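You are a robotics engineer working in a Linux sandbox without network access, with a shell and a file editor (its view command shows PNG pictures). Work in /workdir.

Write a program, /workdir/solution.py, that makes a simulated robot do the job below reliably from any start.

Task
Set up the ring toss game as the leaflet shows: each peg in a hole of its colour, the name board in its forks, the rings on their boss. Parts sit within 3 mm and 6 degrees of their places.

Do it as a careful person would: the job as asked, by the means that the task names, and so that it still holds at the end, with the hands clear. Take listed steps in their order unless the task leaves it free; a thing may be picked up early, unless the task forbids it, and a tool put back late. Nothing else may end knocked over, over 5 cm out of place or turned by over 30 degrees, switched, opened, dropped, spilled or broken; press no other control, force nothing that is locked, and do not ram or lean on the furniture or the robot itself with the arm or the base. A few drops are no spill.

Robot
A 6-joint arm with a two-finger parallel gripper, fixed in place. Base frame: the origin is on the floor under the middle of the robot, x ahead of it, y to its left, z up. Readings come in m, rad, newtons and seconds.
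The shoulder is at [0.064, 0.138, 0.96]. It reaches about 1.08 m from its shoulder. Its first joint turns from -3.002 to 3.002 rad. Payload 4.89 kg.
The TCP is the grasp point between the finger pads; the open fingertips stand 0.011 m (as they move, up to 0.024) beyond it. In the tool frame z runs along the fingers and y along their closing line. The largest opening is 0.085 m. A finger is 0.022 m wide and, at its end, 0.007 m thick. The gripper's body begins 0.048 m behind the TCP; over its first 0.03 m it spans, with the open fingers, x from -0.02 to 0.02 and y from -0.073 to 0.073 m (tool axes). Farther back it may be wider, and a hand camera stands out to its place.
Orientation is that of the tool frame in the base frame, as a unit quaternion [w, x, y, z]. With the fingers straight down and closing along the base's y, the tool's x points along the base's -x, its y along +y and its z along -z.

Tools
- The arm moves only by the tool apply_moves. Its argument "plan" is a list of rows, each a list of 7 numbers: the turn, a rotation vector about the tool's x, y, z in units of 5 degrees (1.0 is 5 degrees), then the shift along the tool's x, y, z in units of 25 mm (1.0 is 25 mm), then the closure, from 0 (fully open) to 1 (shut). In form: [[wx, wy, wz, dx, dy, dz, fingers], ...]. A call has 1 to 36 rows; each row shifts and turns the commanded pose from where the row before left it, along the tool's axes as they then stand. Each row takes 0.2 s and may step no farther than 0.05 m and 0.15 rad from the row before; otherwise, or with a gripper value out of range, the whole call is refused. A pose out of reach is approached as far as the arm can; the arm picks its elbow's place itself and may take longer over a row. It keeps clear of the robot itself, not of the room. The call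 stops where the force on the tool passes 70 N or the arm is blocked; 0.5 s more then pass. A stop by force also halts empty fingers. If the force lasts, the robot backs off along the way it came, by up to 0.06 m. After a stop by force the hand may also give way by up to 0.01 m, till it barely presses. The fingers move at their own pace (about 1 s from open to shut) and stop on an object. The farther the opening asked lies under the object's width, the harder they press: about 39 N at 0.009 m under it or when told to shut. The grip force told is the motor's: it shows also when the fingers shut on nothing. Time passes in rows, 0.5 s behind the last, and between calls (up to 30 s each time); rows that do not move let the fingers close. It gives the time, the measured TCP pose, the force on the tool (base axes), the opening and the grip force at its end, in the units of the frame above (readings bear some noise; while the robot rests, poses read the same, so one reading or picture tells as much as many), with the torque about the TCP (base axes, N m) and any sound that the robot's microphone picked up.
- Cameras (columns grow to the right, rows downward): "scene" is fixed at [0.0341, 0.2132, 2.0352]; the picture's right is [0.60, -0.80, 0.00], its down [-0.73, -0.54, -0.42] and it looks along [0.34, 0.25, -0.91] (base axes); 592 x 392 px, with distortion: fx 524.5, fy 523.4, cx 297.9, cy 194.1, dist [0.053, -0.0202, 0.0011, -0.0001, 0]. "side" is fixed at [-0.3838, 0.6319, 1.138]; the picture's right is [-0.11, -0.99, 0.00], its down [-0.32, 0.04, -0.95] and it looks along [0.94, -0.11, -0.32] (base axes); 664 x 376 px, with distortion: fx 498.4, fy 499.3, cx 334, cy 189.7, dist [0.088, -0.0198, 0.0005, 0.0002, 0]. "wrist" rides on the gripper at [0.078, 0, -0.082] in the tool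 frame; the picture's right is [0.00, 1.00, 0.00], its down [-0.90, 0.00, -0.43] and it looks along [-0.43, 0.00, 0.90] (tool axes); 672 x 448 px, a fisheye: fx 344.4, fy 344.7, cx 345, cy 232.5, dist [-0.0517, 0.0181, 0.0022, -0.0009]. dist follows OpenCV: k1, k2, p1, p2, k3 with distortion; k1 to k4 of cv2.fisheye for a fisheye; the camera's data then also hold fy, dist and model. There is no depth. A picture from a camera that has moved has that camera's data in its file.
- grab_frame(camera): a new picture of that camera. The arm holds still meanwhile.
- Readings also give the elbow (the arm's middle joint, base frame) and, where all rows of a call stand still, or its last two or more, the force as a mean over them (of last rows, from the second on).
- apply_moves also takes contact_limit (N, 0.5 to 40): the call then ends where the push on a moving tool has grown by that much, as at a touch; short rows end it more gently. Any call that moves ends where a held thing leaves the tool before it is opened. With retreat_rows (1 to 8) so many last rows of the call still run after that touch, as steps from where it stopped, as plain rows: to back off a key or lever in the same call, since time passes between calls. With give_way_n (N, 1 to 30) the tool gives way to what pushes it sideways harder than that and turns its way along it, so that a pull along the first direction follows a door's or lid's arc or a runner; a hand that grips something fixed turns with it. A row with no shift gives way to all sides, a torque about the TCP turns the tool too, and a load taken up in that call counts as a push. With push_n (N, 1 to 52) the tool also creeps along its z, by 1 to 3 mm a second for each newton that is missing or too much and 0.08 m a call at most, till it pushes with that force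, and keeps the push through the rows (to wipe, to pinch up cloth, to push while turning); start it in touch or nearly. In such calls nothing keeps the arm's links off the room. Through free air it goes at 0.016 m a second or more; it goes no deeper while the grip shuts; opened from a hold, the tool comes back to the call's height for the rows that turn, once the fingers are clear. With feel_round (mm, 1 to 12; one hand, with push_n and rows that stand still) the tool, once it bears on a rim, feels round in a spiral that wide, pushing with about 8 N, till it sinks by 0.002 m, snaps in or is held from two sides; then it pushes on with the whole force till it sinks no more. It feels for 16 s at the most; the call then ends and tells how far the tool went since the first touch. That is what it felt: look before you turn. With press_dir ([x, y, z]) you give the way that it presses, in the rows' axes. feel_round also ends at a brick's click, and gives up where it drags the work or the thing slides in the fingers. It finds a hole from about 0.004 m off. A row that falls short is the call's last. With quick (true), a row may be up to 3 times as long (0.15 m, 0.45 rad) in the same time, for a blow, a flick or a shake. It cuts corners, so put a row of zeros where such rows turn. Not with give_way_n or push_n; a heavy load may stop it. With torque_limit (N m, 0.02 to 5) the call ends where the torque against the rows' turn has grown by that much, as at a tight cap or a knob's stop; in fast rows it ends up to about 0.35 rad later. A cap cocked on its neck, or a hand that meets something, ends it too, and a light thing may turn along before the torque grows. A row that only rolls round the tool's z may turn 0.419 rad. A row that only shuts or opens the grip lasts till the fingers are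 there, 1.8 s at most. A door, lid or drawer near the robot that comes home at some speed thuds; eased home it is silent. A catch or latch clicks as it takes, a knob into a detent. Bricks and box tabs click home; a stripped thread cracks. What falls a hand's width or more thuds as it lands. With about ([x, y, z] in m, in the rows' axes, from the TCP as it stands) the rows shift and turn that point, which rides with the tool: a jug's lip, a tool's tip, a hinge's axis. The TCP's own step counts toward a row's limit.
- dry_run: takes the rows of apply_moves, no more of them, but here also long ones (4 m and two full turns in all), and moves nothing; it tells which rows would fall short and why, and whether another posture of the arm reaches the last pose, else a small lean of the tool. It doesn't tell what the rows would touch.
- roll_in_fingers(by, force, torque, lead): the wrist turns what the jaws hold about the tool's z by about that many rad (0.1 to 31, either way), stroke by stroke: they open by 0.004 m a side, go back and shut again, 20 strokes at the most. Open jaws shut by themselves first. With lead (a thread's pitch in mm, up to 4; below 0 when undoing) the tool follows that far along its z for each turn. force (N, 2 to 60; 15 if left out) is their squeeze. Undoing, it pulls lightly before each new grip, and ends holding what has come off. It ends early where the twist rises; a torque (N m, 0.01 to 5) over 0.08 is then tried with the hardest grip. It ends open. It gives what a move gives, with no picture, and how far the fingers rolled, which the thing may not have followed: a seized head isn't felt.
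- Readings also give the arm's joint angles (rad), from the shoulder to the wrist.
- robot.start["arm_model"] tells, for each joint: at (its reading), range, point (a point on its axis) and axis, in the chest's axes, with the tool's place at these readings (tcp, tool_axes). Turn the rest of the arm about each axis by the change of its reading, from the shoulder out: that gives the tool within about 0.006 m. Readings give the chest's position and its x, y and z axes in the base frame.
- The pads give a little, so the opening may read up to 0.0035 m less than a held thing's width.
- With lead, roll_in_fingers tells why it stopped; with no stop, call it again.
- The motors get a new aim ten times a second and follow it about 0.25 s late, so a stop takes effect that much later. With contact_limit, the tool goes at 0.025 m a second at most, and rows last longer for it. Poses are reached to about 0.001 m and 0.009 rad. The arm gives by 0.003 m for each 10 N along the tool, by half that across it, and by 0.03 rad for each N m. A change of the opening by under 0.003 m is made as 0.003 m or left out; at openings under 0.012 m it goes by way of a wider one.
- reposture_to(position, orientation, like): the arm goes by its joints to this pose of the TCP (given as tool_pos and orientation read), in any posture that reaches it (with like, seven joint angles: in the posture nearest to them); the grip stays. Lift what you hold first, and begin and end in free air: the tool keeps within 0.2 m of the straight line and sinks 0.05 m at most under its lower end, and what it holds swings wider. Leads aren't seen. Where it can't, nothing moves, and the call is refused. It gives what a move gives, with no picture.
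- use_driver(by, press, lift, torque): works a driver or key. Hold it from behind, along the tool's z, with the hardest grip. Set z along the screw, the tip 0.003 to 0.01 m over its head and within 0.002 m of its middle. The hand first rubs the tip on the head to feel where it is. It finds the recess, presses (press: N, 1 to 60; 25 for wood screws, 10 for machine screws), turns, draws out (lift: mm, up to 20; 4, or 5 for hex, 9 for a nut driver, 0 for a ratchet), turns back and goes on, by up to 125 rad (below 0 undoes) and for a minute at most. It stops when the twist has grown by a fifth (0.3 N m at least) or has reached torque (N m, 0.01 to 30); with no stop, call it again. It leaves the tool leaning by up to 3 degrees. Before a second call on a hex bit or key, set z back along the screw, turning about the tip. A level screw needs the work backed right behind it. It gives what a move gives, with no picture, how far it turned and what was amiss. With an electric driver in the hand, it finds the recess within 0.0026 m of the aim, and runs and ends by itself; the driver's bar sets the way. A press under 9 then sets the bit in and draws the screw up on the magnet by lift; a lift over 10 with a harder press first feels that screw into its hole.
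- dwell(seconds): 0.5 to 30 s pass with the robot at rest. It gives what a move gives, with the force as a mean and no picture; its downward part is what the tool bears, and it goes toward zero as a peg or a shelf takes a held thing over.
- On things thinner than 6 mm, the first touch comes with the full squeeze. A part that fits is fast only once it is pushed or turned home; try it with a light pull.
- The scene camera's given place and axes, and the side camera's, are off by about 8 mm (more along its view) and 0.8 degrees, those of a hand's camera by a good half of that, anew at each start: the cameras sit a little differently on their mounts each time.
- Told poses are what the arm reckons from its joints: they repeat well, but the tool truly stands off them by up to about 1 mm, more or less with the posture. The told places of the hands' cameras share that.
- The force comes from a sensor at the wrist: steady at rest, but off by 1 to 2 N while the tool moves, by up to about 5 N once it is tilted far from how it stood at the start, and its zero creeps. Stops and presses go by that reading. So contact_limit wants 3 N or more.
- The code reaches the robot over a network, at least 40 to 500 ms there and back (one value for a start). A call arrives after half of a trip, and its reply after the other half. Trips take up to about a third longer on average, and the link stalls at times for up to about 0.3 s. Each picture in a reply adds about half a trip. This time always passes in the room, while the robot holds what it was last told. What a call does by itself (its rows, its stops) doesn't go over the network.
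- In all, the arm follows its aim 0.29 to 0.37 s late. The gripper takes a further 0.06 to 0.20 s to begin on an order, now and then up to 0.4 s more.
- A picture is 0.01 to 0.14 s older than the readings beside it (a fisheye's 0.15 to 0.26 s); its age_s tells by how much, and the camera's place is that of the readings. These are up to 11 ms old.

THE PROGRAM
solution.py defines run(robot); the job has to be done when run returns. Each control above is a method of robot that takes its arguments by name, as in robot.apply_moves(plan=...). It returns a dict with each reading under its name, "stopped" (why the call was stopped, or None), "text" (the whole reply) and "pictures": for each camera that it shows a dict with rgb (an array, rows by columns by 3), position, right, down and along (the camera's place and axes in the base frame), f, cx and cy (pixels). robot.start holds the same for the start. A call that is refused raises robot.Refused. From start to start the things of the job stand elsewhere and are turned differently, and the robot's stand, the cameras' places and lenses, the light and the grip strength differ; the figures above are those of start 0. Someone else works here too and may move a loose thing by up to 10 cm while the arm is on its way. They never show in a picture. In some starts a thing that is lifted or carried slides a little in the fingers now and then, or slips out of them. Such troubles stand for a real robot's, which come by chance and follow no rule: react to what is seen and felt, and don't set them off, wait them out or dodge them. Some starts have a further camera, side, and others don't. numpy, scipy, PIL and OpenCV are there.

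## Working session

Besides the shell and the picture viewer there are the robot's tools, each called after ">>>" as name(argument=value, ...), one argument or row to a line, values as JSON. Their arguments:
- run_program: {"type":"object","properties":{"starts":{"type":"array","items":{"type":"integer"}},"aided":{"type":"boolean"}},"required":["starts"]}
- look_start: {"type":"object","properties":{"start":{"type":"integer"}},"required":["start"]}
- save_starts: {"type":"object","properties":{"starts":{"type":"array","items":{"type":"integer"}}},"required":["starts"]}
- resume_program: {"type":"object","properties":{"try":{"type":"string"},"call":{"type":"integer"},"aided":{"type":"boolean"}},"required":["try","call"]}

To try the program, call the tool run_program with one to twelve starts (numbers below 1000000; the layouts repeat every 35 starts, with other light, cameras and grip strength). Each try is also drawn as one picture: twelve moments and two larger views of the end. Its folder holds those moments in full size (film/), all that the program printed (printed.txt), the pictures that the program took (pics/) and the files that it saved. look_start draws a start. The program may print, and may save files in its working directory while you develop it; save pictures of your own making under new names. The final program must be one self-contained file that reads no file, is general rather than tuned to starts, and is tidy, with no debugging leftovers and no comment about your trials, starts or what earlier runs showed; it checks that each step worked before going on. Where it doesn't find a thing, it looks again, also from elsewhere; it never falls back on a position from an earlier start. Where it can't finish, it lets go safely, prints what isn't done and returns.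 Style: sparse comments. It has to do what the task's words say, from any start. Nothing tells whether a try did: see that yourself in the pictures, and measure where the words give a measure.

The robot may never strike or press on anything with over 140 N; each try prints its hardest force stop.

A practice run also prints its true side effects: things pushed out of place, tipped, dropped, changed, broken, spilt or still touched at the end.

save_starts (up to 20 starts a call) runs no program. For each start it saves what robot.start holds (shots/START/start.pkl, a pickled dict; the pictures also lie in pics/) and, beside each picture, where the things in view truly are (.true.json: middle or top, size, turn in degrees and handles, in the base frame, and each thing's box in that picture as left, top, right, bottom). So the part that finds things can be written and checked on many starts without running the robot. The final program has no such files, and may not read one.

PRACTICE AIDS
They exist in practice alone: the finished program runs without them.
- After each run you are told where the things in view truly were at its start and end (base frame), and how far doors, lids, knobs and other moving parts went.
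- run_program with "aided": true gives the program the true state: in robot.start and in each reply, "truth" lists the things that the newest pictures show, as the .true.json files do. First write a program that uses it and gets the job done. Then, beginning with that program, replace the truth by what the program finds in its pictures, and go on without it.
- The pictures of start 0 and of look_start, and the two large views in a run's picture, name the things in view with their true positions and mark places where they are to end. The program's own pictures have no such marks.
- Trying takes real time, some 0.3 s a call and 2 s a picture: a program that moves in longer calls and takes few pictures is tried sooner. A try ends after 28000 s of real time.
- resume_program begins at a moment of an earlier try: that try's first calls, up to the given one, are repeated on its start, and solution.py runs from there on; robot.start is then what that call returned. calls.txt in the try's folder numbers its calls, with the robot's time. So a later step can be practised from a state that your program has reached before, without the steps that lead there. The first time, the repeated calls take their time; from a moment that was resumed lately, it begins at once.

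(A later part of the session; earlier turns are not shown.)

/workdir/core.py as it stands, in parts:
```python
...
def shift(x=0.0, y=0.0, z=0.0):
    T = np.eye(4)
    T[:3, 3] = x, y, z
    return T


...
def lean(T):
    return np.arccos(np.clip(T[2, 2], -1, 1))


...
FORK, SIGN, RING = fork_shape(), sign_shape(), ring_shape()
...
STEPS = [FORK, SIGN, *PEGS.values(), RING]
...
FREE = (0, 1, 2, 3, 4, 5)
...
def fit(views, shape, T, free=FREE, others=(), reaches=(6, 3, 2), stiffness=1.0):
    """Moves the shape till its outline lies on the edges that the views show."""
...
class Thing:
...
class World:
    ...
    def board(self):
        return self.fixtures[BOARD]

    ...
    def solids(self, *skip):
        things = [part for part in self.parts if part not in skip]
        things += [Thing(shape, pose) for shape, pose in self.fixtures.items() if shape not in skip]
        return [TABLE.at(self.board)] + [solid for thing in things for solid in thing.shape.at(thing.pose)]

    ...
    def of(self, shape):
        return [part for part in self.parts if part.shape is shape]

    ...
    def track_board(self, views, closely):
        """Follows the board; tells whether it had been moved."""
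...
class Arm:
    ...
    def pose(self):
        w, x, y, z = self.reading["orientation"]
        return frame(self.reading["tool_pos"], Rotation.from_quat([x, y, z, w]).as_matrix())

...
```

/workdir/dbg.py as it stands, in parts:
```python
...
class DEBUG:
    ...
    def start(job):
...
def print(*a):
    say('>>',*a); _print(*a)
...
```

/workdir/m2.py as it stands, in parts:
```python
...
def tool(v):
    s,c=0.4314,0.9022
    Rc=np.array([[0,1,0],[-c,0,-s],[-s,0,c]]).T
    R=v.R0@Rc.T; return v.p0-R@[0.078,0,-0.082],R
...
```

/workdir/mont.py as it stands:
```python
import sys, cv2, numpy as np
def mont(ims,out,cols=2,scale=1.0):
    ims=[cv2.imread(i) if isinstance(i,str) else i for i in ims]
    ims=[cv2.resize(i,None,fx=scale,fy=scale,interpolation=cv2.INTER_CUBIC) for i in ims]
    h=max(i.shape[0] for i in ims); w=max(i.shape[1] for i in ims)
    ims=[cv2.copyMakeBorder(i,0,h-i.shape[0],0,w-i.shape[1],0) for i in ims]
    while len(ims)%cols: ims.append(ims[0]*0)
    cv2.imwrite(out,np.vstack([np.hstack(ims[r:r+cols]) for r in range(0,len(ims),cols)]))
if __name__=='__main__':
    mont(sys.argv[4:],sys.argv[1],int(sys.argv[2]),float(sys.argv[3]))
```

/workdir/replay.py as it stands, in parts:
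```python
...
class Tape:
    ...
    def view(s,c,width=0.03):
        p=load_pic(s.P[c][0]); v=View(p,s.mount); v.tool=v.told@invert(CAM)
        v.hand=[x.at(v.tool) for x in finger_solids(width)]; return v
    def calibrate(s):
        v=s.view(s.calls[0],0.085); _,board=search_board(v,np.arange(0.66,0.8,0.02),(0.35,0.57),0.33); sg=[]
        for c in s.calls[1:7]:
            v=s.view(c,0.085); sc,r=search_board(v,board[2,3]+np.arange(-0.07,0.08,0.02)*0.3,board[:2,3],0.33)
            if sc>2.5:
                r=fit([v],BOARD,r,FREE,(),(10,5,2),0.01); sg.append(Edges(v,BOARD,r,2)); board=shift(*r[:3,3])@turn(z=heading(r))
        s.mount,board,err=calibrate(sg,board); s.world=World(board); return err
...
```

```bash
cd /workdir && cat src/b1_model.py && cat replay.py && cat measure.py && head -30 end28.txt
```

```text
# ---------------------------------------------------------------- the game's parts (mm)

TENON = 14 * MM
BOARD_TOP = 24 * MM
HOLES = [(("yellow", "blue", "red")[(col - row) % 3], -110 + 75 * col, 62 - 72 * row)
         for row in range(3) for col in range(3)]
BOSS = (118, -80)
SLOT_FLOOR = 50


def circle(radius, z=0.0, x=0.0, y=0.0, count=24):
    a = np.arange(count) * 2 * np.pi / count
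    return np.c_[x + radius * np.cos(a), y + radius * np.sin(a), np.full(count, z)] * MM


def cylinder(radius, low, high, x=0, y=0, colour=None):
    return Solid((x - radius, y - radius, low), (x + radius, y + radius, high), True, colour)


def poses(points):
    return [shift(*np.array(point) * MM) for point in points]


class Shape:
    """A kind of thing: solids for collisions, coloured convex pieces for its outline, and for a part
    points along its core, half its thickness and its places on the board."""

    def __init__(self, name, solids, pieces, core=(), girth=0.0, places=(), length=0.0):
        self.name, self.solids, self.pieces = name, solids, pieces
        self.colour = pieces[0][0]
        self.core, self.girth, self.length = np.array(core, float) * MM, girth * MM, length * MM
        self.places = poses(places)
        self.skin = np.vstack([s.surface(4 * MM if len(core) else 0.05) for s in solids])

    def at(self, T):
        return [s.at(T) for s in self.solids]


def peg_shape(colour, length):
    profile = ((7.2, 14.4), (7.8, 15.4), (7.8, length - 5.5), (6.2, length - 2.3), (4.2, length - 0.3))
    body = np.vstack([circle(*ring) for ring in profile])
    core = [(0, 0, z) for z in ((14 + length) / 2, *np.linspace(20, length - 7, 4))]
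    return Shape(colour + " peg", [cylinder(8, 14, length, colour=colour), cylinder(5, 0, 14)], [(colour, body)],
                 core, 8, [(x, y, 10) for c, x, y in HOLES if c == colour], length)


def fork_shape():
    stem = Solid((-10, -11, 14), (10, 11, SLOT_FLOOR))
    prongs = [Solid((-10, y, SLOT_FLOOR - 1), (10, y + 6.5, 75)) for y in (-11, 4.5)]
    return Shape("fork", [Solid((-10, -11, 14), (10, 11, 75), colour="green"), cylinder(5, 0, 14)],
                 [("green", s.corners()) for s in [stem, *prongs]],
                 [(0, 0, z) for z in (40, 21, 30, 50, 58)], 10, [(-115, 112, 10), (45, 112, 10)], 75)


def sign_shape():
    solids = [Solid((-100, -4, 12), (100, 4, 60)), Solid((-69, -4, 0), (69, 4, 13))]
    shape = Shape("name board", solids, [("white", solids[0].corners()[1::2])],
                  [(x, 0, 60) for x in (0, -90, -45, 45, 90)], 4, [(-35, 112, 48)])
    shape.face = solids[0]
    return shape


def sign_side(side):
    """One printed side of the name board."""
    shape = Shape(SIGN.name, SIGN.solids, [("white", s.corners()[s.corners()[:, 1] * side > 0]) for s in SIGN.solids],
                  [(x, 4 * side, z) for x in (0, -90, -45, 45, 90) for z in (20, 52)], 4)
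    shape.face = Solid((-100, -24, 0), (100, 24, 4)).at(shift(z=36 * MM) @ turn(x=-side * np.pi / 2))
    return shape


def aspect(shape, T, eye):
    """What shows of a part: of the name board only what faces up is bright enough."""
    if shape is not SIGN or abs(T[2, 2]) > 0.7:
        return shape
    return SIGN_SIDES[int(carry(invert(T), eye)[1] > 0)]


def ring_shape():
    def tube(angles):
        return np.vstack([circle(29.5 + 6 * np.cos(a), 6 + 6 * np.sin(a), count=40) for a in angles])

    shape = Shape("ring", [cylinder(35, 0, 12, colour="orange")], [("orange", tube(np.linspace(-1.2, 1.2, 7)))],
                  circle(29.5, 6, count=10) / MM, 6, [(*BOSS, z) for z in (24, 36, 48)])
    shape.skin = tube(np.arange(8) * np.pi / 4)
    return shape


def slab_shape(name, colour, slab, *others):
    return Shape(name, [slab, *others], [(colour, slab.corners())])


PEGS = {colour: peg_shape(colour, length) for colour, length in (("blue", 94), ("yellow", 79), ("red", 64))}
FORK, SIGN, RING = fork_shape(), sign_shape(), ring_shape()
SIGN_SIDES = [sign_side(-1), sign_side(1)]
STEPS = [FORK, SIGN, *PEGS.values(), RING]

BOARD = Shape("board",
              [Solid((-160, -135, 0), (160, 135, 24)), cylinder(21, 24, 60, *BOSS), cylinder(15, 60, 68, *BOSS),
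               *[cylinder(21, 23, 24, x, y, colour) for colour, x, y in HOLES]],
              [(colour, circle(21, 24, x, y, 40)) for colour, x, y in HOLES])
RACK = slab_shape("rack", "brown", Solid((-80, -80, 0), (80, 80, 22)))
RACK_HOLES = poses(itertools.product((-50, 0, 50), (-50, 0, 50), [8]))
TRAY = slab_shape("tray", "brown", Solid((-123, -113, 0), (123, 110, 8)),
                  *[cylinder(13, 8, 22, x) for x in (-50, 50)],
                  *[Solid((x - 9, y, 8), (x + 9, y + 7, 18)) for x in (-45, 45) for y in (63, 80)])
CLIPS = shift(0, 75 * MM, 8 * MM)
LEAFLET = slab_shape("leaflet", "white", Solid((-210, 0, -1), (210, 297, 0), colour="white").at(turn(x=np.pi / 3)),
                     Solid((-210, 0, 0), (210, 180, 1)))
BEHIND_BOARD = shift(y=183 * MM)
TABLE = Solid((-900, -500, -60), (900, 700, 0))


# ---------------------------------------------------------------- the hand (tool frame)

HEADROOM = 0.115
LENS = np.array([0.078, 0.0, -0.082])
PAD_MIDDLE = 5 * MM
HAND_BODY = [Solid((-20, -42, -90), (20, 42, -48)), cylinder(42, -190, -62), Solid((35, -22, -125), (104, 22, -66))]


def finger_reach(opening):
    """How far the fingertips stand beyond the TCP."""
    return np.sqrt(0.057 ** 2 - (opening / 2 - 0.005) ** 2) - 0.0325


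def finger_solids(opening):
    """Tip, pad and the three links behind them, for both fingers."""
    h, tip = opening / 2 / MM, finger_reach(opening) / MM
    joint, knuckle = np.array([0, h + 25.7, tip - 51]), np.array([0, min(55.5 + 0.3 * h, 62.5), -63 - 0.57 * h])
    link = joint - knuckle
    along = shift(*knuckle * MM) @ turn(x=np.arctan2(-link[1], link[2]))
    one = [Solid((-11, h, tip - 10), (11, h + 7.5, tip)), Solid((-11, h, tip - 38), (11, h + 11.5, tip - 10)),
           Solid((-18, h, -50), (18, h + 34, tip - 38)), Solid((-14, -12, 0), (14, 7, np.linalg.norm(link))).at(along),
           Solid((-14, 30, -95), (14, knuckle[1] + 7, knuckle[2]))]
    return [solid.at(turn(z=a)) for solid in one for a in (0, np.pi)]


@functools.cache
def hand_skin(opening):
    solids = finger_solids(opening) + HAND_BODY
    steps = [4, 4, 6, 6] + [10] * 6 + [12] * 3
    return np.vstack([solid.surface(step * MM) for solid, step in zip(solids, steps)])


from rp import *
import json, pm
def load_pic(f):
    p=json.load(open(f[:-3]+'json')); p['rgb']=cv2.imread(f)[...,::-1].copy(); return p
CAM=frame((0.078,0,-0.082),np.c_[(0,1,0),(-0.902,0,-0.431),(-0.431,0,0.902)])
class Tape:
    def __init__(s,run):
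        s.P=pm.pics(run); s.mount=np.eye(4); s.calls=sorted(s.P)
    def view(s,c,width=0.03):
        p=load_pic(s.P[c][0]); v=View(p,s.mount); v.tool=v.told@invert(CAM)
        v.hand=[x.at(v.tool) for x in finger_solids(width)]; return v
    def calibrate(s):
        v=s.view(s.calls[0],0.085); _,board=search_board(v,np.arange(0.66,0.8,0.02),(0.35,0.57),0.33); sg=[]
        for c in s.calls[1:7]:
            v=s.view(c,0.085); sc,r=search_board(v,board[2,3]+np.arange(-0.07,0.08,0.02)*0.3,board[:2,3],0.33)
            if sc>2.5:
                r=fit([v],BOARD,r,FREE,(),(10,5,2),0.01); sg.append(Edges(v,BOARD,r,2)); board=shift(*r[:3,3])@turn(z=heading(r))
        s.mount,board,err=calibrate(sg,board); s.world=World(board); return err
    def survey(s):
        w=s.world
        for k,x in enumerate((0.3,-0.28)):
            w.update([s.view(c,0.085) for c in s.calls[7+4*k:11+4*k]],carry(w.board,(x,0.04,0.03)),0.2)
import numpy as np, sys
from scipy.optimize import least_squares
H={c:[] for c in 'ybr'}
for r in range(3):
    for k in range(3): H['ybr'[(k-r)%3]].append((-110+75*k,62-72*r))
H.update(f=[(-115,112),(45,112)],n=[(-35,112)],o=[(118,-80)])
for line in open(sys.argv[1]):
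    v=line.split(); bx,by,a=map(float,v[1:4]); P=np.array(v[4:],float).reshape(15,2); kinds='ybrrybbryffnooo'
    def err(x):
        t=np.radians(x[2]); Q=(P-x[:2])@np.array([[np.cos(t),-np.sin(t)],[np.sin(t),np.cos(t)]])
        idx=[int(np.argmin(np.linalg.norm(np.array(H[k])-q,axis=1))) for k,q in zip(kinds,Q)]
        return np.array([q-H[k][i] for k,q,i in zip(kinds,Q,idx)]),idx
    x=least_squares(lambda x:err(x)[0][:11].ravel(),[bx,by,a],bounds=([bx-.5,by-.5,a-.5],[bx+.5,by+.5,a+.5])).x
    e,idx=err(x); d=np.linalg.norm(e,axis=1)
    print(v[0],'distinct holes',len(set(zip(kinds[:11],idx))),'pegs %.1f forks %.1f name %.1f rings %.1f mm'%(d[:9].max(),d[9:11].max(),d[11],d[12:].max()))
1024 437 571 -44 404 588 455 640 351 640 355 536 400 692 301 588 459 536 508 588 410 484 548 621 432 731 490 676 467 432 467 432 467 431
1025 339 539 -49 307 559 357 502 411 550 258 615 303 455 204 568 362 607 254 512 313 663 452 579 347 699 400 639 357 398 357 398 356 398
1026 502 573 -45 468 695 366 593 417 643 574 588 473 487 523 538 521 641 419 540 470 591 613 620 500 733 557 677 529 433 530 433 530 433
1027 357 634 -48 326 653 222 661 273 605 276 709 323 550 377 598 379 702 430 647 329 757 470 676 363 795 416 736 378 495 377 494 375 495
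1028 423 641 -46 391 556 443 605 496 654 339 609 392 659 288 664 443 709 340 713 392 764 425 801 536 686 480 743 447 500 447 501 444 502
1029 431 643 -45 401 557 451 712 504 658 349 610 399 661 453 609 295 663 347 715 397 765 543 691 429 804 486 747 458 504 458 505 458 504
1030 256 540 -44 224 557 277 505 170 609 327 556 228 453 120 558 274 608 174 505 220 661 251 700 366 588 308 644 284 400 285 401 284 400
1031 431 644 -45 401 557 451 712 347 714 349 610 399 661 453 609 295 664 504 659 397 766 542 691 429 804 486 747 459 504 458 504 458 504
1032 431 573 -45 399 591 450 642 503 588 346 644 397 695 453 538 296 593 348 540 401 486 542 620 429 734 486 676 458 433 458 433 458 434
1033 367 564 -43 339 477 384 633 285 529 438 583 335 581 231 580 389 530 280 633 329 686 476 615 360 725 418 670 399 425 398 425 398 425
1034 393 600 -48 358 516 259 628 466 611 309 572 366 723 412 564 415 667 313 675 363 620 506 641 400 761 454 701 411 459 412 459 412 459
1035 328 534 -48 294 449 348 498 244 505 400 546 297 553 193 560 350 601 246 608 300 657 332 694 440 576 387 634 348 393 348 393 350 393
```

```bash
cd /workdir && ls runs/028_start1027 runs/028_start1027/film && tail -60 runs/028_start1027/calls.txt | cut -c1-220 && cat pm.py && cat rp.py && sed -n 1,200p src/b3_fit.py
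```

```text
runs/028_start1027:
calls.txt
film
film.png
pics
printed.txt
solution.py

runs/028_start1027/film:
00_0s.png
01_29s.png
02_85s.png
03_119s.png
04_153s.png
05_191s.png
06_264s.png
07_327s.png
08_412s.png
09_518s.png
10_681s.png
11_826s.png
323 698.5 s apply_moves
324 698.5 s grab_frame
325 699.9 s apply_moves
326 704.3 s apply_moves
327 705.6 s apply_moves
328 707.7 s apply_moves
329 709.6 s apply_moves
330 714.4 s apply_moves
331 714.4 s grab_frame
332 719.0 s apply_moves
333 719.0 s grab_frame
334 723.3 s apply_moves
335 723.4 s grab_frame
336 724.7 s apply_moves
337 731.0 s apply_moves
338 731.1 s grab_frame
339 733.1 s apply_moves
340 735.0 s apply_moves
341 736.4 s apply_moves
342 736.4 s grab_frame
343 741.5 s apply_moves
344 741.5 s grab_frame
345 742.9 s apply_moves
346 746.8 s apply_moves
347 748.1 s apply_moves
348 750.2 s apply_moves
349 752.0 s apply_moves
350 756.9 s apply_moves
351 756.9 s grab_frame
352 761.5 s apply_moves
353 761.5 s grab_frame
354 765.2 s apply_moves
355 765.2 s grab_frame
356 766.6 s apply_moves
357 772.9 s apply_moves
358 773.0 s grab_frame
359 775.2 s apply_moves
360 777.1 s apply_moves
361 777.2 s grab_frame
362 781.2 s apply_moves
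363 781.3 s grab_frame
364 782.7 s apply_moves
365 786.6 s apply_moves
366 787.9 s apply_moves
367 790.0 s apply_moves
368 791.7 s apply_moves
369 796.0 s apply_moves
370 796.1 s grab_frame
371 800.9 s apply_moves
372 800.9 s grab_frame
373 805.7 s apply_moves
374 805.8 s grab_frame
375 814.0 s apply_moves
376 814.1 s grab_frame
377 818.9 s apply_moves
378 818.9 s grab_frame
379 822.5 s apply_moves
380 822.7 s grab_frame
381 825.9 s apply_moves
382 826.0 s grab_frame
import sys,glob,json,cv2,numpy as np
from mont import mont
def pics(run):
    d=glob.glob('runs/'+run)[0]
    calls=[l.split() for l in open(d+'/calls.txt')]
    g=[(int(c[0]),float(c[1])) for c in calls if c[3]=='grab_frame']
    p=sorted(glob.glob(d+'/pics/*_wrist.png'),key=lambda f:int(f.split('/')[-1].split('_')[0]))
    p=p[len(p)-len(g):]
    return {c:(f,t) for (c,t),f in zip(g,p)}
if __name__=='__main__':
    P=pics(sys.argv[1]); a,b=int(sys.argv[2]),int(sys.argv[3]); ims=[]
    for c,(f,t) in P.items():
        if a<=c<=b:
            im=cv2.imread(f); cv2.putText(im,'%d t%d'%(c,t),(5,25),0,0.8,(255,255,255),2); ims.append(im); print(c,f,json.load(open(f[:-3]+'json'))['position'])
    mont(ims,'v/a.png',int(sys.argv[4]),float(sys.argv[5]))
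import pickle,glob,sys
from core import *
import core, tr
core.say=lambda *a:None
SH={s.name:s for s in STEPS+[BOARD,RACK,TRAY,LEAFLET]}
def load(run):
    d=glob.glob('runs/'+run+'*')[0]
    return pickle.load(open(d+'/log.pkl','rb')), int(d.split('start')[1])
def world(e):
    w=World(e['fix']['board']); w.fixtures={SH[k]:v for k,v in e['fix'].items()}; w.located={SH[k] for k in e['loc']}
    w.parts=[Thing(SH[n],T) for n,T in e['parts']]; return w
def view(e):
    p=dict(e['pic']); p['rgb']=cv2.imdecode(p['rgb'],1)
    return View(p,e['mount'],[s.at(e['tool']) for s in finger_solids(e['width'])])
def planner(e,s):
    return Planner(Kinematics(tr.start(s%35)),world(e))
def bf(w,T):
    E=invert(w.board)@T; return 'xyz %s axis %s'%(np.round(E[:3,3]*1000,1),np.round(E[:3,2],2))
def sheet(ims,n=3,k=1.0,out='v/a.png'):
    ims=[cv2.resize(np.clip(i,0,255).astype(np.uint8),None,fx=k,fy=k,interpolation=cv2.INTER_AREA) for i in ims]
    while len(ims)%n: ims.append(ims[0]*0)
    cv2.imwrite(out,np.vstack([np.hstack(ims[i:i+n]) for i in range(0,len(ims),n)]))
def show(L,idx,n=3,k=0.66):
    ims=[]
    for i in idx:
        im=np.ascontiguousarray(view(L[i]).rgb[...,::-1]).astype(np.uint8); cv2.putText(im,'%d t%d'%(i,L[i]['t']),(5,25),0,0.8,(255,255,255),2); ims.append(im)
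    sheet(ims,n,k)
def changes(L,name,a=0,b=None):
    last=set()
    for i,e in list(enumerate(L))[a:b]:
        if not e['fix']: continue
        B=invert(e['fix']['board']); t={(tuple(np.rint(carry(B,x['centre'])*1000).astype(int).tolist()),x['tilt']) for x in e['truth'] or [] if name in x['name']}
        new=[x for x in t if not any(np.abs(np.subtract(x[0],y[0])).max()<3 and abs(x[1]-y[1])<3 for y in last)]
        if new: print(i,int(e['t']),name,new)
        last=t
# ---------------------------------------------------------------- fitting outlines

def outline(view, shape, T, spacing):
    """Points on the shape's outline (own frame), their outward normals in the picture, and their colours."""
    hulls, shape = [], aspect(shape, T, view.eye)
    for _, vertices in shape.pieces:
        pixels = view.project(carry(T, vertices))
        order = cv2.convexHull(pixels.astype(np.float32), returnPoints=False)[:, 0]
        hulls.append((vertices[order], pixels[order]))
    points, normals, colours = [], [], []
    for (colour, _), (vertices, pixels) in zip(shape.pieces, hulls):
        run = np.r_[0, np.cumsum(np.linalg.norm(np.roll(pixels, -1, 0) - pixels, axis=1))]
        at = np.arange(spacing / 2, run[-1], spacing)
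        i = np.searchsorted(run, at) - 1
        along = np.roll(vertices, -1, 0)[i] - vertices[i]
        p = vertices[i] + along * ((at - run[i]) / (run[i + 1] - run[i]))[:, None]
        uv = view.project(carry(T, p))
        tangent = unit(view.project(carry(T, p + 1e-4 * unit(along))) - uv)
        n = np.c_[tangent[:, 1], -tangent[:, 0]]
        keep = np.ones(len(p), bool)
        for _, other in hulls:
            if other is not pixels and shape is not BOARD:
                side = unit(np.roll(other, -1, 0) - other)
                offset = (uv + 2 * n)[:, None] - other
                keep &= (offset[..., 0] * side[:, 1] - offset[..., 1] * side[:, 0]).max(1) > 0
        points.append(p[keep])
        normals.append(n[keep])
        colours += [colour] * keep.sum()
    return np.vstack(points), np.vstack(normals), np.array(colours)


def edge_strength(view, colour, line):
    """Along each line of half-pixel steps, how strongly the colour ends there."""
    level = view.sample(view.map("contrast", colour), line)
    paint = view.sample(view.map("paint", colour), line)
    drop = level[:, 4:-6] - level[:, 6:-4]
    within, beyond = np.maximum(paint[:, :-10], paint[:, 2:-8]), np.minimum(paint[:, 10:], paint[:, 8:-2])
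    return drop, drop * (within > 0.4) * ((beyond < 0.6) | (colour not in VIVID)) * (drop > 3)


class Edges:
    """The colour edges that one view shows near a shape's outline."""

    def __init__(self, view, shape, T, reach, others=(), spacing=3.0):
        self.view = view
        points, normals, colours = outline(view, shape, T, spacing)
        seen = view.sees(carry(T, points), others, None if shape is BOARD else shape.colour)
        points, normals, colours = points[seen], normals[seen], colours[seen]
        pixels = view.project(carry(T, points))
        steps = np.arange(-reach - 3, reach + 3.1, 0.5)
        offsets = np.full(len(points), np.nan)
        for colour in set(colours):
            rows = np.flatnonzero(colours == colour)
            drop, strength = edge_strength(view, colour, pixels[rows, None] + steps[:, None] * normals[rows, None])
            peak = (drop[:, 1:-1] >= drop[:, :-2]) & (drop[:, 1:-1] > drop[:, 2:])
            rating = strength[:, 1:-1] * peak / (1 + (steps[6:-6] / reach) ** 2)
            best, row = rating.argmax(1), np.arange(len(rows))
            a, b, c = (drop[row, best + i] for i in range(3))
            fine = 0.25 * (a - c) / np.minimum(a - 2 * b + c, -1e-6)
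            offsets[rows] = np.where(rating[row, best] > 0, steps[6 + best] + fine, np.nan)
        found = np.isfinite(offsets)
        self.expected = len(points)
        self.points, self.normals, self.offsets = points[found], normals[found], offsets[found]
        self.pixels = pixels[found] + self.offsets[:, None] * self.normals

    def misses(self, T):
        return ((self.view.project(carry(T, self.points)) - self.pixels) * self.normals).sum(1)


FREE = (0, 1, 2, 3, 4, 5)
UPRIGHT = (0, 1, 2, 5)
SLIDING = (0, 1, 5)


def nudge(T, pivot, motion):
    """T shifted and turned about a point of its own, along the base axes."""
    centre = carry(T, pivot)
    return shift(*centre + motion[:3]) @ turn(*motion[3:]) @ shift(*-centre) @ T


def solve(residuals, count, scale, damping, rounds=6):
    """Robust damped Gauss-Newton from zero."""
    x = np.zeros(count)
    for _ in range(rounds):
        r = residuals(x)
        J = np.stack([(residuals(x + 1e-5 * e) - r) / 1e-5 for e in np.eye(count)], 1)
        w = 1 / (1 + (r / scale) ** 2)
        x -= np.linalg.solve((J.T * w) @ J + np.diag(damping), (J.T * w) @ r + damping * x)
    return x


def fit(views, shape, T, free=FREE, others=(), reaches=(6, 3, 2), stiffness=1.0):
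    """Moves the shape till its outline lies on the edges that the views show."""
    pivot = np.vstack([v for _, v in shape.pieces]).mean(0)
    basis = np.eye(6)[:, list(free)]
    damping = stiffness * np.array([1e5, 1e5, 1e5, 1e2, 1e2, 1e2])[list(free)]
    for reach in reaches:
        found = [e for e in (Edges(v, shape, T, reach, others) for v in views) if len(e.points) > 3]
        if not found:
            break

        def residuals(x):
            moved = nudge(T, pivot, basis @ x)
            return np.concatenate([e.misses(moved) for e in found])

        T = nudge(T, pivot, basis @ solve(residuals, len(free), reach / 3, damping, 3))
    return T


def agreement(views, shape, T, others=(), tolerance=1.2):
    """For each view, how many outline points it should show and how well edges back them."""
    found = [Edges(v, shape, T, max(3, 1.5 * tolerance - 1), others) for v in views]
    backed = [np.exp(-0.5 * (e.offsets / tolerance) ** 2).sum() for e in found]
    return np.array([e.expected for e in found]), np.array(backed)


def quality(views, shape, T, others=(), tolerance=1.2):
    expected, backed = agreement(views, shape, T, others, tolerance)
    return backed.sum() / (expected.sum() + 10)


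# ---------------------------------------------------------------- finding the board

def search_board(view, heights, around, span):
    """The board's pose that best matches the coloured discs, and about how many of them it matches."""
    cell = 5 * MM
    axis = np.arange(-span, span, cell)
    r = np.hypot(*np.mgrid[-7:8, -7:8]) * cell / MM
    disc, halo = (r > 8) & (r < 19), (r > 26) & (r < 34)
    kernel = (disc / disc.sum() - halo / halo.sum()).astype(np.float32)
    best = (0.0, None)
    for z in heights:
        grid = np.stack(np.meshgrid(around[0] + axis, around[1] + axis, [z + BOARD_TOP]), -1)[:, :, 0]
        pixels = view.project(grid)
        maps = {c: np.pad(np.maximum(cv2.filter2D(view.sample(view.map("paint", c), pixels), -1, kernel), 0), 32)
                for c in PEGS}
        if sum(m.max() for m in maps.values()) * 3 < best[0]:
            continue
        for yaw in np.radians(np.arange(0, 360, 3)):
            cells = np.rint(carry(turn(z=yaw), [(x, y, 0) for _, x, y in HOLES]) * MM / cell).astype(int) + 32
            total = sum(maps[c][v:v + len(axis), u:u + len(axis)] for (c, _, _), (u, v, _) in zip(HOLES, cells))
            v, u = np.unravel_index(total.argmax(), total.shape)
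            if total[v, u] > best[0]:
                best = (total[v, u], shift(*grid[v, u, :2], z) @ turn(z=yaw))
    return best


def calibrate(sightings, board):
    """The wrist camera's error of place and the board's pose, from the discs' edges in several views."""
    def unpack(x):
        return shift(*x[:3]) @ turn(*x[3:6]), nudge(board, np.zeros(3), np.r_[x[6:9], 0, 0, x[9]])

    def residuals(x):
        mount, T = unpack(x)
        for edges in sightings:
            edges.view.remount(mount)
        return np.concatenate([edges.misses(T) + x[10] for edges in sightings])

    x = solve(residuals, 11, 3.0, np.r_[[1e4] * 3, [1e4] * 3, [1.0] * 5], 10)
    return (*unpack(x), np.percentile(np.abs(residuals(x)), 85))
```

```bash
cd /workdir && export OMP_NUM_THREADS=1 && cat > t60.py <<'E'
from replay import *
for run in ['028_start%d'%s for s in range(1024,1036)]+['026_start%d'%s for s in range(1012,1024)]+['025_start%d'%s for s in range(1000,1012)]:
    t=Tape(run); t.calibrate(); w=t.world; first=w.board.copy()
    vs=[t.view(c,0.085) for c in t.calls[-7:]]
    w.parts=[Thing(s,w.board@P) for s in STEPS for P in s.places]
    w.track_board(vs[-4:],True); w.track_board(vs,True)
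    top=w.of(RING)[2]
    T=fit(vs,RING,top.pose,(0,1),[x for x in w.solids(*w.of(RING))],(4,3,2,2))
    T6=fit(vs,RING,T,FREE,[x for x in w.solids(*w.of(RING))],(3,2,2))
    e=(T[:3,3]-top.pose[:3,3])*1000
    v=t.view(t.calls[-8],0.069); tool=v.tool
    H=fit([v],RING,shift(*(w.board@RING.places[2])[:2,3],tool[2,3]-0.012),(0,1,2),(),(12,8,4,2))
    print(run,'end off in tool axes',np.round(e@tool[:3,:3],1),'%.1f'%np.hypot(*e[:2]),'tilt %.1f'%np.degrees(lean(T6)),'tool lean %.0f'%np.degrees(np.pi-lean(tool)),'tool-place',np.round((tool[:3,3]-top.pose[:3,3])@tool[:3,:3]*1000,1),flush=True)
E
python t60.py; python pm.py 028_start1027 355 374 3 0.66
```

```text
028_start1024 end off in tool axes [ 0.1  0.1 -0. ] 0.2 tilt 1.3 tool lean 0 tool-place [ -0.9  -0.1 -72.8]
028_start1025 end off in tool axes [-0.5  0.1 -0. ] 0.5 tilt 0.6 tool lean 0 tool-place [ -1.1  -0.3 -74. ]
028_start1026 end off in tool axes [-0.8  0.   0. ] 0.8 tilt 1.0 tool lean 0 tool-place [ -1.3  -0.2 -73.2]
028_start1027 end off in tool axes [-1.4  2.6  0. ] 3.0 tilt 1.7 tool lean 0 tool-place [ -1.4   0.7 -72.7]
028_start1028 end off in tool axes [-1.   2.5  0. ] 2.7 tilt 1.0 tool lean 0 tool-place [ -2.2   0.7 -73.3]
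028_start1029 end off in tool axes [-1.1  0.4 -0. ] 1.2 tilt 1.5 tool lean 0 tool-place [ -2.2   0.5 -72.3]
028_start1030 end off in tool axes [0.6 0.9 0. ] 1.1 tilt 2.0 tool lean 0 tool-place [ -0.8   1.4 -71.3]
028_start1031 end off in tool axes [-0.9 -0.1 -0. ] 0.9 tilt 1.7 tool lean 0 tool-place [ -1.7   0.3 -72.4]
028_start1032 end off in tool axes [-0.7  0.3  0. ] 0.7 tilt 0.9 tool lean 0 tool-place [ -2.7  -0.3 -73.1]
028_start1033 end off in tool axes [ 0.3 -0.8 -0. ] 0.8 tilt 2.4 tool lean 0 tool-place [ -1.9  -0.5 -72.9]
028_start1034 end off in tool axes [-0.5  0.4 -0. ] 0.6 tilt 1.2 tool lean 0 tool-place [ -1.    0.3 -73.6]
028_start1035 end off in tool axes [-0.9 -2.1 -0. ] 2.3 tilt 1.1 tool lean 0 tool-place [ -1.4  -0.2 -73.8]
026_start1012 end off in tool axes [-0.4  0.3  0. ] 0.5 tilt 1.5 tool lean 0 tool-place [ -1.2   0.7 -72.6]
026_start1013 end off in tool axes [-0.8 -0.3  0. ] 0.8 tilt 0.7 tool lean 0 tool-place [ -1.7   0.  -72.7]
026_start1014 end off in tool axes [-1.2 -0.5  0. ] 1.3 tilt 2.0 tool lean 0 tool-place [-418.8 -140.1  -18.8]
026_start1015 end off in tool axes [-0.7 -0.5 -0. ] 0.8 tilt 0.7 tool lean 0 tool-place [ -2.5  -0.3 -72.4]
026_start1016 end off in tool axes [-1.2 -0.2  0. ] 1.2 tilt 1.0 tool lean 0 tool-place [ -2.4  -0.5 -74.3]
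026_start1017 end off in tool axes [-1.   0.4 -0. ] 1.1 tilt 1.1 tool lean 0 tool-place [ -1.3   0.1 -74.3]
026_start1018 end off in tool axes [-0.3 -0.1 -0. ] 0.3 tilt 2.0 tool lean 0 tool-place [ -0.1   0.1 -73.5]
026_start1019 end off in tool axes [-0.9 -0.3  0. ] 1.0 tilt 1.2 tool lean 0 tool-place [ -2.4   0.4 -72.9]
026_start1020 end off in tool axes [-0.1  0.3  0. ] 0.4 tilt 1.2 tool lean 0 tool-place [ -1.1   0.7 -72.2]
026_start1021 end off in tool axes [-0.4 -0.1 -0. ] 0.4 tilt 1.5 tool lean 0 tool-place [ -0.8  -0.2 -72.9]
026_start1022 end off in tool axes [-1.1  0.   0. ] 1.1 tilt 0.6 tool lean 0 tool-place [ -1.    0.3 -73. ]
026_start1023 end off in tool axes [-0.6 -0.2  0. ] 0.7 tilt 0.9 tool lean 0 tool-place [ -1.7  -0.4 -74.3]
025_start1000 end off in tool axes [-1.   0.3  0. ] 1.0 tilt 0.8 tool lean 0 tool-place [ -2.7  -0.2 -72.4]
025_start1001 end off in tool axes [0.2 0.4 0. ] 0.4 tilt 1.4 tool lean 0 tool-place [ -0.7   0.4 -74.5]
025_start1002 end off in tool axes [-0.7  0.4  0. ] 0.8 tilt 0.6 tool lean 0 tool-place [ -2.    0.2 -72.9]
025_start1003 end off in tool axes [-0.4  0.  -0. ] 0.4 tilt 1.5 tool lean 0 tool-place [ -2.9   0.3 -73.2]
025_start1004 end off in tool axes [-1.2  0.   0. ] 1.2 tilt 0.8 tool lean 0 tool-place [ -2.6   0.6 -72. ]
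025_start1005 end off in tool axes [-0.7  2.2 -0. ] 2.3 tilt 1.9 tool lean 0 tool-place [ -2.1  -0.4 -72.8]
025_start1006 end off in tool axes [ 0.1 -0.   0. ] 0.1 tilt 2.3 tool lean 0 tool-place [ -1.2   0.5 -71.1]
025_start1007 end off in tool axes [-0.1 -0.1 -0. ] 0.2 tilt 2.0 tool lean 0 tool-place [ -1.3  -0.  -71.8]
025_start1008 end off in tool axes [-0.2  0.5  0. ] 0.6 tilt 1.5 tool lean 0 tool-place [ -1.3   0.5 -73.3]
025_start1009 end off in tool axes [-0.2 -2.2 -0. ] 2.2 tilt 1.4 tool lean 0 tool-place [ -1.8   0.6 -72.9]
025_start1010 end off in tool axes [ 0.  -0.3 -0. ] 0.3 tilt 2.4 tool lean 0 tool-place [ -3.4   0.3 -70. ]
025_start1011 end off in tool axes [ 0.  -0.1  0. ] 0.1 tilt 1.7 tool lean 0 tool-place [ -1.    0.8 -71.9]
355 runs/028_start1027/pics/400_wrist.png [0.5554, 0.2964, 0.93]
358 runs/028_start1027/pics/403_wrist.png [0.5556, 0.2959, 0.8286]
361 runs/028_start1027/pics/406_wrist.png [0.5555, 0.2959, 0.854]
363 runs/028_start1027/pics/408_wrist.png [0.3528, 0.4201, 0.9233]
370 runs/028_start1027/pics/415_wrist.png [0.4937, 0.4933, 1.0317]
372 runs/028_start1027/pics/418_wrist.png [0.3184, 0.3924, 1.031]
374 runs/028_start1027/pics/420_wrist.png [0.3185, 0.5948, 1.0317]
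```

View /workdir/v/a.png

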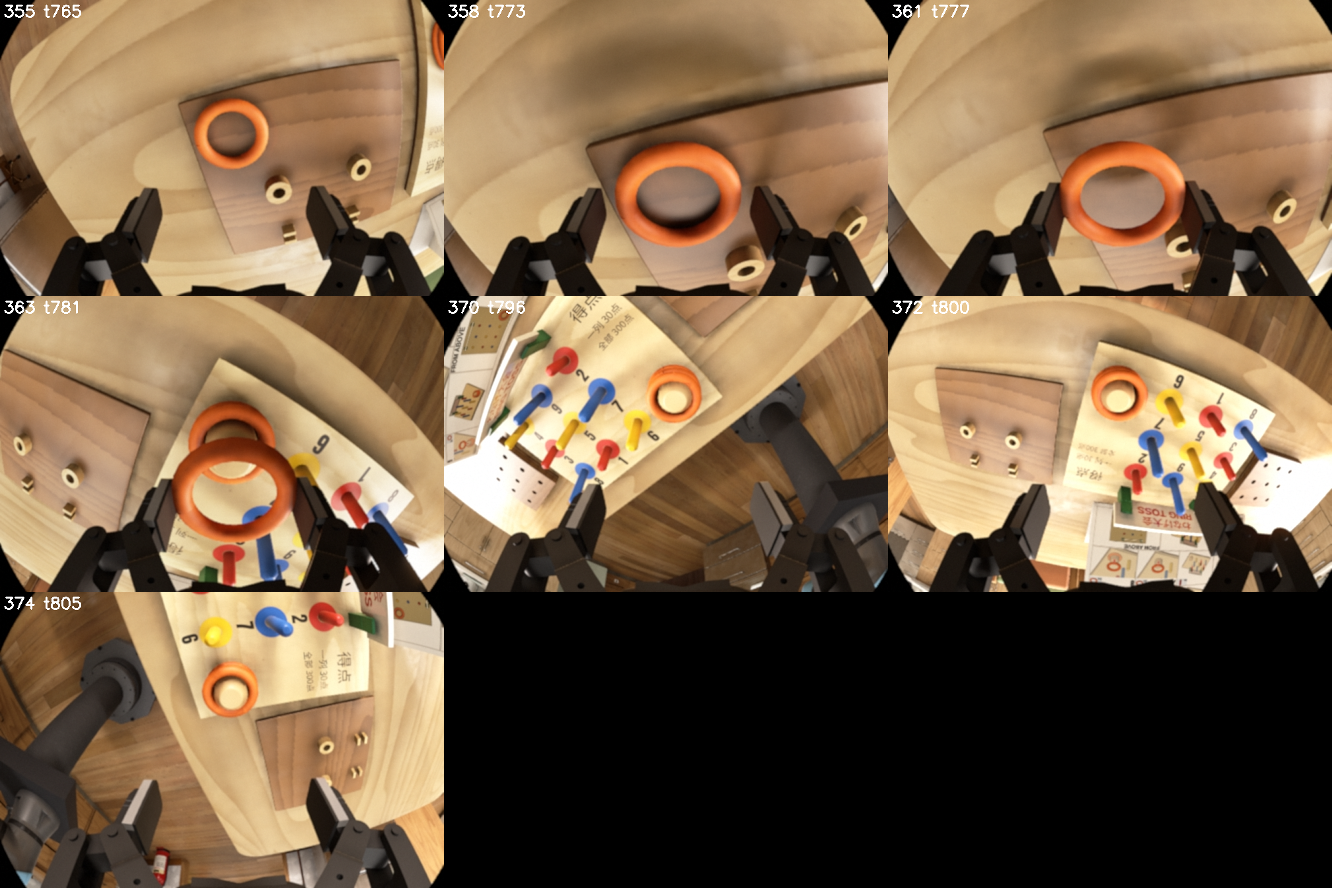

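```bash
cd /workdir && cmp solution.py runs/028_start1034/solution.py && echo same && cat build.sh final.sh && cat > probe.py <<'E'
import numpy as np
def run(robot):
    def tell(tag, r):
        print(tag, np.round(r["tool_pos"], 4), "F", np.round(r["wrist_force"], 1), "T", np.round(r["wrist_torque"], 2), "w", r["gripper_width"], r["finger_force"], r.get("stopped"))
        p = robot.grab_frame(camera="wrist")
        print("   ", [(t["centre"], t.get("tilt")) for t in p.get("truth", []) if "ring" in t["name"] and "board" not in t["name"]])
    tell("down", robot.start)
    tell("open", robot.apply_moves(plan=[[0, 0, 0, 0, 0, 0, 0.006]]))
    tell("wait", robot.dwell(seconds=2))
    tell("up", robot.apply_moves(plan=[[0, 0, 0, 0, 0, -0.24, 0.006]] * 5 + [[0] * 6 + [0.006]] * 2))
    tell("wait", robot.dwell(seconds=20))
E
cp probe.py solution.py
```

```text
same
cat src/a_geom.py src/b*.py src/c*.py src/d*.py src/e*.py > core.py; cat core.py dbg.py > solution.py
sh build.sh; grep -v '^ *say(\|^ *DEBUG\.' core.py > final.py; cp final.py solution.py
```

>>> resume_program(
  try="028_start1027",
  call=365,
  aided=true,
)

```text
start 1027: the program ran to its end; ended at 814 s after 9 calls; force stops 0; side effects: none; picture: runs/029_start1027/film.png
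truly, at the start (base frame, m): ring toss board middle [0.357, 0.634, 0.754], turned -48.0 degrees; yellow peg middle [0.219, 0.82, 0.768], turned -45.0 degrees; blue peg middle [0.254, 0.856, 0.775], turned -45.0 degrees; red peg middle [0.112, 0.802, 0.752], turned -177.0 degrees; red peg middle [0.182, 0.734, 0.752], turned 48.0 degrees; yellow peg middle [0.184, 0.856, 0.768], turned -45.0 degrees; blue peg middle [0.219, 0.891, 0.775], turned -45.0 degrees; blue peg middle [0.184, 0.926, 0.775], turned -45.0 degrees; red peg middle [0.079, 0.833, 0.752], turned 116.0 degrees; yellow peg middle [0.148, 0.891, 0.768], turned -45.0 degrees; green fork post middle [0.567, 0.513, 0.765], turned 107.0 degrees; green fork post middle [0.65, 0.41, 0.766], turned -45.0 degrees; name board middle [0.668, 0.499, 0.758], turned -45.0 degrees; orange ring middle [0.505, 0.453, 0.734], turned -45.0 degrees; orange ring middle [0.563, 0.394, 0.734], turned -45.0 degrees; orange ring middle [0.622, 0.335, 0.734], turned -45.0 degrees
truly, at the end (base frame, m): ring toss board middle [0.357, 0.634, 0.754], turned -48.0 degrees; yellow peg middle [0.326, 0.653, 0.77], turned -64.0 degrees; blue peg middle [0.222, 0.661, 0.777], turned -62.0 degrees; red peg middle [0.273, 0.605, 0.762], turned 166.0 degrees; red peg middle [0.276, 0.709, 0.762], turned 22.0 degrees; yellow peg middle [0.323, 0.55, 0.77], turned -78.0 degrees; blue peg middle [0.377, 0.598, 0.777], turned -73.0 degrees; blue peg middle [0.379, 0.702, 0.777], turned -56.0 degrees; red peg middle [0.43, 0.647, 0.762], turned 81.0 degrees; yellow peg middle [0.329, 0.757, 0.77], turned -76.0 degrees; green fork post middle [0.47, 0.676, 0.767], turned 132.0 degrees; green fork post middle [0.363, 0.795, 0.767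], turned -48.0 degrees; name board middle [0.416, 0.736, 0.798], turned -48.0 degrees; orange ring middle [0.378, 0.495, 0.75], turned 22.0 degrees; orange ring middle [0.377, 0.494, 0.762], turned 24.0 degrees; orange ring middle [0.375, 0.495, 0.774], turned 0.0 degrees
down [0.3768 0.494  0.786 ] F [0.1 0.1 1.7] T [-0.07 -0.02  0.04] w 0.0675 40.3 stopped in row 17: the force on the tool changed by as much as was asked; the commanded pose now lies on the row's line, as far along as the tool got
    [([0.378, 0.495, 0.75], 0), ([0.377, 0.494, 0.762], 0), ([0.377, 0.494, 0.774], 0)]
open [0.3768 0.494  0.786 ] F [-0.1  0.4  0.8] T [-0.07 -0.01  0.03] w 0.0845 0.1 None
    [([0.378, 0.495, 0.75], 0), ([0.377, 0.494, 0.762], 0), ([0.375, 0.495, 0.774], 0)]
wait [0.3768 0.494  0.786 ] F [0.1 0.5 0.9] T [-0.08  0.    0.03] w 0.0845 0.0 None
    [([0.378, 0.495, 0.75], 0), ([0.377, 0.494, 0.762], 0), ([0.375, 0.495, 0.774], 0)]
up [0.3768 0.4941 0.8163] F [-0.1  0.1 -0.1] T [-0.02 -0.03  0.01] w 0.0845 0.1 None
    [([0.378, 0.495, 0.75], 0), ([0.377, 0.494, 0.762], 0), ([0.375, 0.495, 0.774], 0)]
wait [0.3768 0.4941 0.8163] F [0.  0.1 0. ] T [-0.03  0.    0.02] w 0.0845 0.1 None
    [([0.378, 0.495, 0.75], 0), ([0.377, 0.494, 0.762], 0), ([0.375, 0.495, 0.774], 0)]
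```

```bash
cd /workdir && cat > probe.py <<'E'
import numpy as np
def run(robot):
    def tell(tag, r):
        print(tag, np.round(r["tool_pos"], 4), "F", np.round(r["wrist_force"], 1), "w", r["gripper_width"], r["finger_force"])
        p = robot.grab_frame(camera="wrist")
        print("   ", [t["centre"] for t in p.get("truth", []) if "orange" in t["name"]])
    for w in (0.066, 0.0695, 0.073, 0.077, 0.085):
        tell("open %.4f" % w, robot.apply_moves(plan=[[0, 0, 0, 0, 0, 0, 1 - w / 0.0855]]))
E
cp probe.py solution.py
```

```text
(no output)
```

>>> resume_program(
  try="028_start1027",
  call=365,
  aided=true,
)

```text
start 1027: the program ran to its end; ended at 794 s after 10 calls; force stops 0; side effects: none; picture: runs/030_start1027/film.png
truly, at the start (base frame, m): ring toss board middle [0.357, 0.634, 0.754], turned -48.0 degrees; yellow peg middle [0.219, 0.82, 0.768], turned -45.0 degrees; blue peg middle [0.254, 0.856, 0.775], turned -45.0 degrees; red peg middle [0.112, 0.802, 0.752], turned -177.0 degrees; red peg middle [0.182, 0.734, 0.752], turned 48.0 degrees; yellow peg middle [0.184, 0.856, 0.768], turned -45.0 degrees; blue peg middle [0.219, 0.891, 0.775], turned -45.0 degrees; blue peg middle [0.184, 0.926, 0.775], turned -45.0 degrees; red peg middle [0.079, 0.833, 0.752], turned 116.0 degrees; yellow peg middle [0.148, 0.891, 0.768], turned -45.0 degrees; green fork post middle [0.567, 0.513, 0.765], turned 107.0 degrees; green fork post middle [0.65, 0.41, 0.766], turned -45.0 degrees; name board middle [0.668, 0.499, 0.758], turned -45.0 degrees; orange ring middle [0.505, 0.453, 0.734], turned -45.0 degrees; orange ring middle [0.563, 0.394, 0.734], turned -45.0 degrees; orange ring middle [0.622, 0.335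, 0.734], turned -45.0 degrees
truly, at the end (base frame, m): ring toss board middle [0.357, 0.634, 0.754], turned -48.0 degrees; yellow peg middle [0.326, 0.653, 0.77], turned -64.0 degrees; blue peg middle [0.222, 0.661, 0.777], turned -62.0 degrees; red peg middle [0.273, 0.605, 0.762], turned 166.0 degrees; red peg middle [0.276, 0.709, 0.762], turned 22.0 degrees; yellow peg middle [0.323, 0.55, 0.77], turned -78.0 degrees; blue peg middle [0.377, 0.598, 0.777], turned -73.0 degrees; blue peg middle [0.379, 0.702, 0.777], turned -56.0 degrees; red peg middle [0.43, 0.647, 0.762], turned 81.0 degrees; yellow peg middle [0.329, 0.757, 0.77], turned -76.0 degrees; green fork post middle [0.47, 0.676, 0.767], turned 132.0 degrees; green fork post middle [0.363, 0.795, 0.767], turned -48.0 degrees; name board middle [0.416, 0.736, 0.798], turned -48.0 degrees; orange ring middle [0.378, 0.495, 0.75], turned 22.0 degrees; orange ring middle [0.377, 0.494, 0.762], turned 24.0 degrees; orange ring middle [0.377, 0.494, 0.774], turned -3.0 degrees
open 0.0660 [0.3769 0.4942 0.7856] F [0.  0.1 0.5] w 0.0685 20.1
    [[0.378, 0.495, 0.75], [0.377, 0.494, 0.762], [0.377, 0.494, 0.774]]
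open 0.0695 [0.3769 0.4942 0.7856] F [-0.1  0.2  0.7] w 0.0696 0.0
    [[0.378, 0.495, 0.75], [0.377, 0.494, 0.762], [0.377, 0.494, 0.774]]
open 0.0730 [0.3769 0.4942 0.7856] F [0.2 0.2 0.7] w 0.0728 0.0
    [[0.378, 0.495, 0.75], [0.377, 0.494, 0.762], [0.377, 0.494, 0.774]]
open 0.0770 [0.3769 0.4942 0.7856] F [0.  0.3 0.8] w 0.0768 0.1
    [[0.378, 0.495, 0.75], [0.377, 0.494, 0.762], [0.377, 0.494, 0.774]]
open 0.0850 [0.3769 0.4942 0.7856] F [0.  0.2 0.7] w 0.0848 0.0
    [[0.378, 0.495, 0.75], [0.377, 0.494, 0.762], [0.377, 0.494, 0.774]]
```

```bash
cd /workdir && cat > probe.py <<'E'
import numpy as np
def run(robot):
    def tell(tag, r):
        print(tag, np.round(r["tool_pos"], 4), "F", np.round(r["wrist_force"], 1), "w", r["gripper_width"], r["finger_force"])
        p = robot.grab_frame(camera="wrist")
        print("   ", [t["centre"] for t in p.get("truth", []) if "orange" in t["name"]])
    tell("down", robot.start)
    for w in (robot.start["gripper_width"] + 0.003, 0.085):
        tell("open %.4f" % w, robot.apply_moves(plan=[[0, 0, 0, 0, 0, 0, 1 - w / 0.0855]]))
E
cp probe.py solution.py; for s in 1027 1028 1035; do echo $s; grep -v '^$' runs/028_start$s/calls.txt | tail -22 | head -11; done
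```

```text
1027
361 777.2 s grab_frame
362 781.2 s apply_moves
363 781.3 s grab_frame
364 782.7 s apply_moves
365 786.6 s apply_moves
366 787.9 s apply_moves
367 790.0 s apply_moves
368 791.7 s apply_moves
369 796.0 s apply_moves
370 796.1 s grab_frame
371 800.9 s apply_moves
1028
386 918.5 s grab_frame
387 922.8 s apply_moves
388 923.0 s grab_frame
389 924.6 s apply_moves
390 928.7 s apply_moves
391 930.1 s apply_moves
392 932.3 s apply_moves
393 934.2 s apply_moves
394 938.6 s apply_moves
395 938.9 s grab_frame
396 943.6 s apply_moves
1035
406 991.4 s grab_frame
407 995.5 s apply_moves
408 995.8 s grab_frame
409 997.4 s apply_moves
410 1001.4 s apply_moves
411 1002.8 s apply_moves
412 1005.0 s apply_moves
413 1006.9 s apply_moves
414 1011.5 s apply_moves
415 1011.7 s grab_frame
416 1016.5 s apply_moves
```

>>> resume_program(
  try="028_start1027",
  call=365,
  aided=true,
)

```text
start 1027: the program ran to its end; ended at 790 s after 5 calls; force stops 0; side effects: none; picture: runs/031_start1027/film.png
truly, at the start (base frame, m): ring toss board middle [0.357, 0.634, 0.754], turned -48.0 degrees; yellow peg middle [0.219, 0.82, 0.768], turned -45.0 degrees; blue peg middle [0.254, 0.856, 0.775], turned -45.0 degrees; red peg middle [0.112, 0.802, 0.752], turned -177.0 degrees; red peg middle [0.182, 0.734, 0.752], turned 48.0 degrees; yellow peg middle [0.184, 0.856, 0.768], turned -45.0 degrees; blue peg middle [0.219, 0.891, 0.775], turned -45.0 degrees; blue peg middle [0.184, 0.926, 0.775], turned -45.0 degrees; red peg middle [0.079, 0.833, 0.752], turned 116.0 degrees; yellow peg middle [0.148, 0.891, 0.768], turned -45.0 degrees; green fork post middle [0.567, 0.513, 0.765], turned 107.0 degrees; green fork post middle [0.65, 0.41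, 0.766], turned -45.0 degrees; name board middle [0.668, 0.499, 0.758], turned -45.0 degrees; orange ring middle [0.505, 0.453, 0.734], turned -45.0 degrees; orange ring middle [0.563, 0.394, 0.734], turned -45.0 degrees; orange ring middle [0.622, 0.335, 0.734], turned -45.0 degrees
truly, at the end (base frame, m): ring toss board middle [0.357, 0.634, 0.754], turned -48.0 degrees; yellow peg middle [0.326, 0.653, 0.77], turned -64.0 degrees; blue peg middle [0.222, 0.661, 0.777], turned -62.0 degrees; red peg middle [0.273, 0.605, 0.762], turned 166.0 degrees; red peg middle [0.276, 0.709, 0.762], turned 22.0 degrees; yellow peg middle [0.323, 0.55, 0.77], turned -78.0 degrees; blue peg middle [0.377, 0.598, 0.777], turned -73.0 degrees; blue peg middle [0.379, 0.702, 0.777], turned -56.0 degrees; red peg middle [0.43, 0.647, 0.762], turned 81.0 degrees; yellow peg middle [0.329, 0.757, 0.77], turned -76.0 degrees; green fork post middle [0.47, 0.676, 0.767], turned 132.0 degrees; green fork post middle [0.363, 0.795, 0.767], turned -48.0 degrees; name board middle [0.416, 0.736, 0.798], turned -48.0 degrees; orange ring middle [0.378, 0.495, 0.75], turned 22.0 degrees; orange ring middle [0.377, 0.494, 0.762], turned 24.0 degrees; orange ring middle [0.377, 0.494, 0.774], turned -3.0 degrees
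down [0.377  0.4942 0.7857] F [0.1 0.3 1.5] w 0.0685 44.2
    [[0.378, 0.495, 0.75], [0.377, 0.494, 0.762], [0.377, 0.494, 0.774]]
open 0.0715 [0.3769 0.4942 0.7857] F [0.1 0.2 0.7] w 0.0712 0.1
    [[0.378, 0.495, 0.75], [0.377, 0.494, 0.762], [0.377, 0.494, 0.774]]
open 0.0850 [0.3769 0.4941 0.7857] F [-0.1  0.2  0.8] w 0.0845 0.0
    [[0.378, 0.495, 0.75], [0.377, 0.494, 0.762], [0.377, 0.494, 0.774]]
```

```bash
cd /workdir && sed 's/for w in (robot.start\["gripper_width"\] + 0.003, 0.085):/for w in (0.085,):/' probe.py > solution.py && cat solution.py
```

```text
import numpy as np
def run(robot):
    def tell(tag, r):
        print(tag, np.round(r["tool_pos"], 4), "F", np.round(r["wrist_force"], 1), "w", r["gripper_width"], r["finger_force"])
        p = robot.grab_frame(camera="wrist")
        print("   ", [t["centre"] for t in p.get("truth", []) if "orange" in t["name"]])
    tell("down", robot.start)
    for w in (0.085,):
        tell("open %.4f" % w, robot.apply_moves(plan=[[0, 0, 0, 0, 0, 0, 1 - w / 0.0855]]))
```

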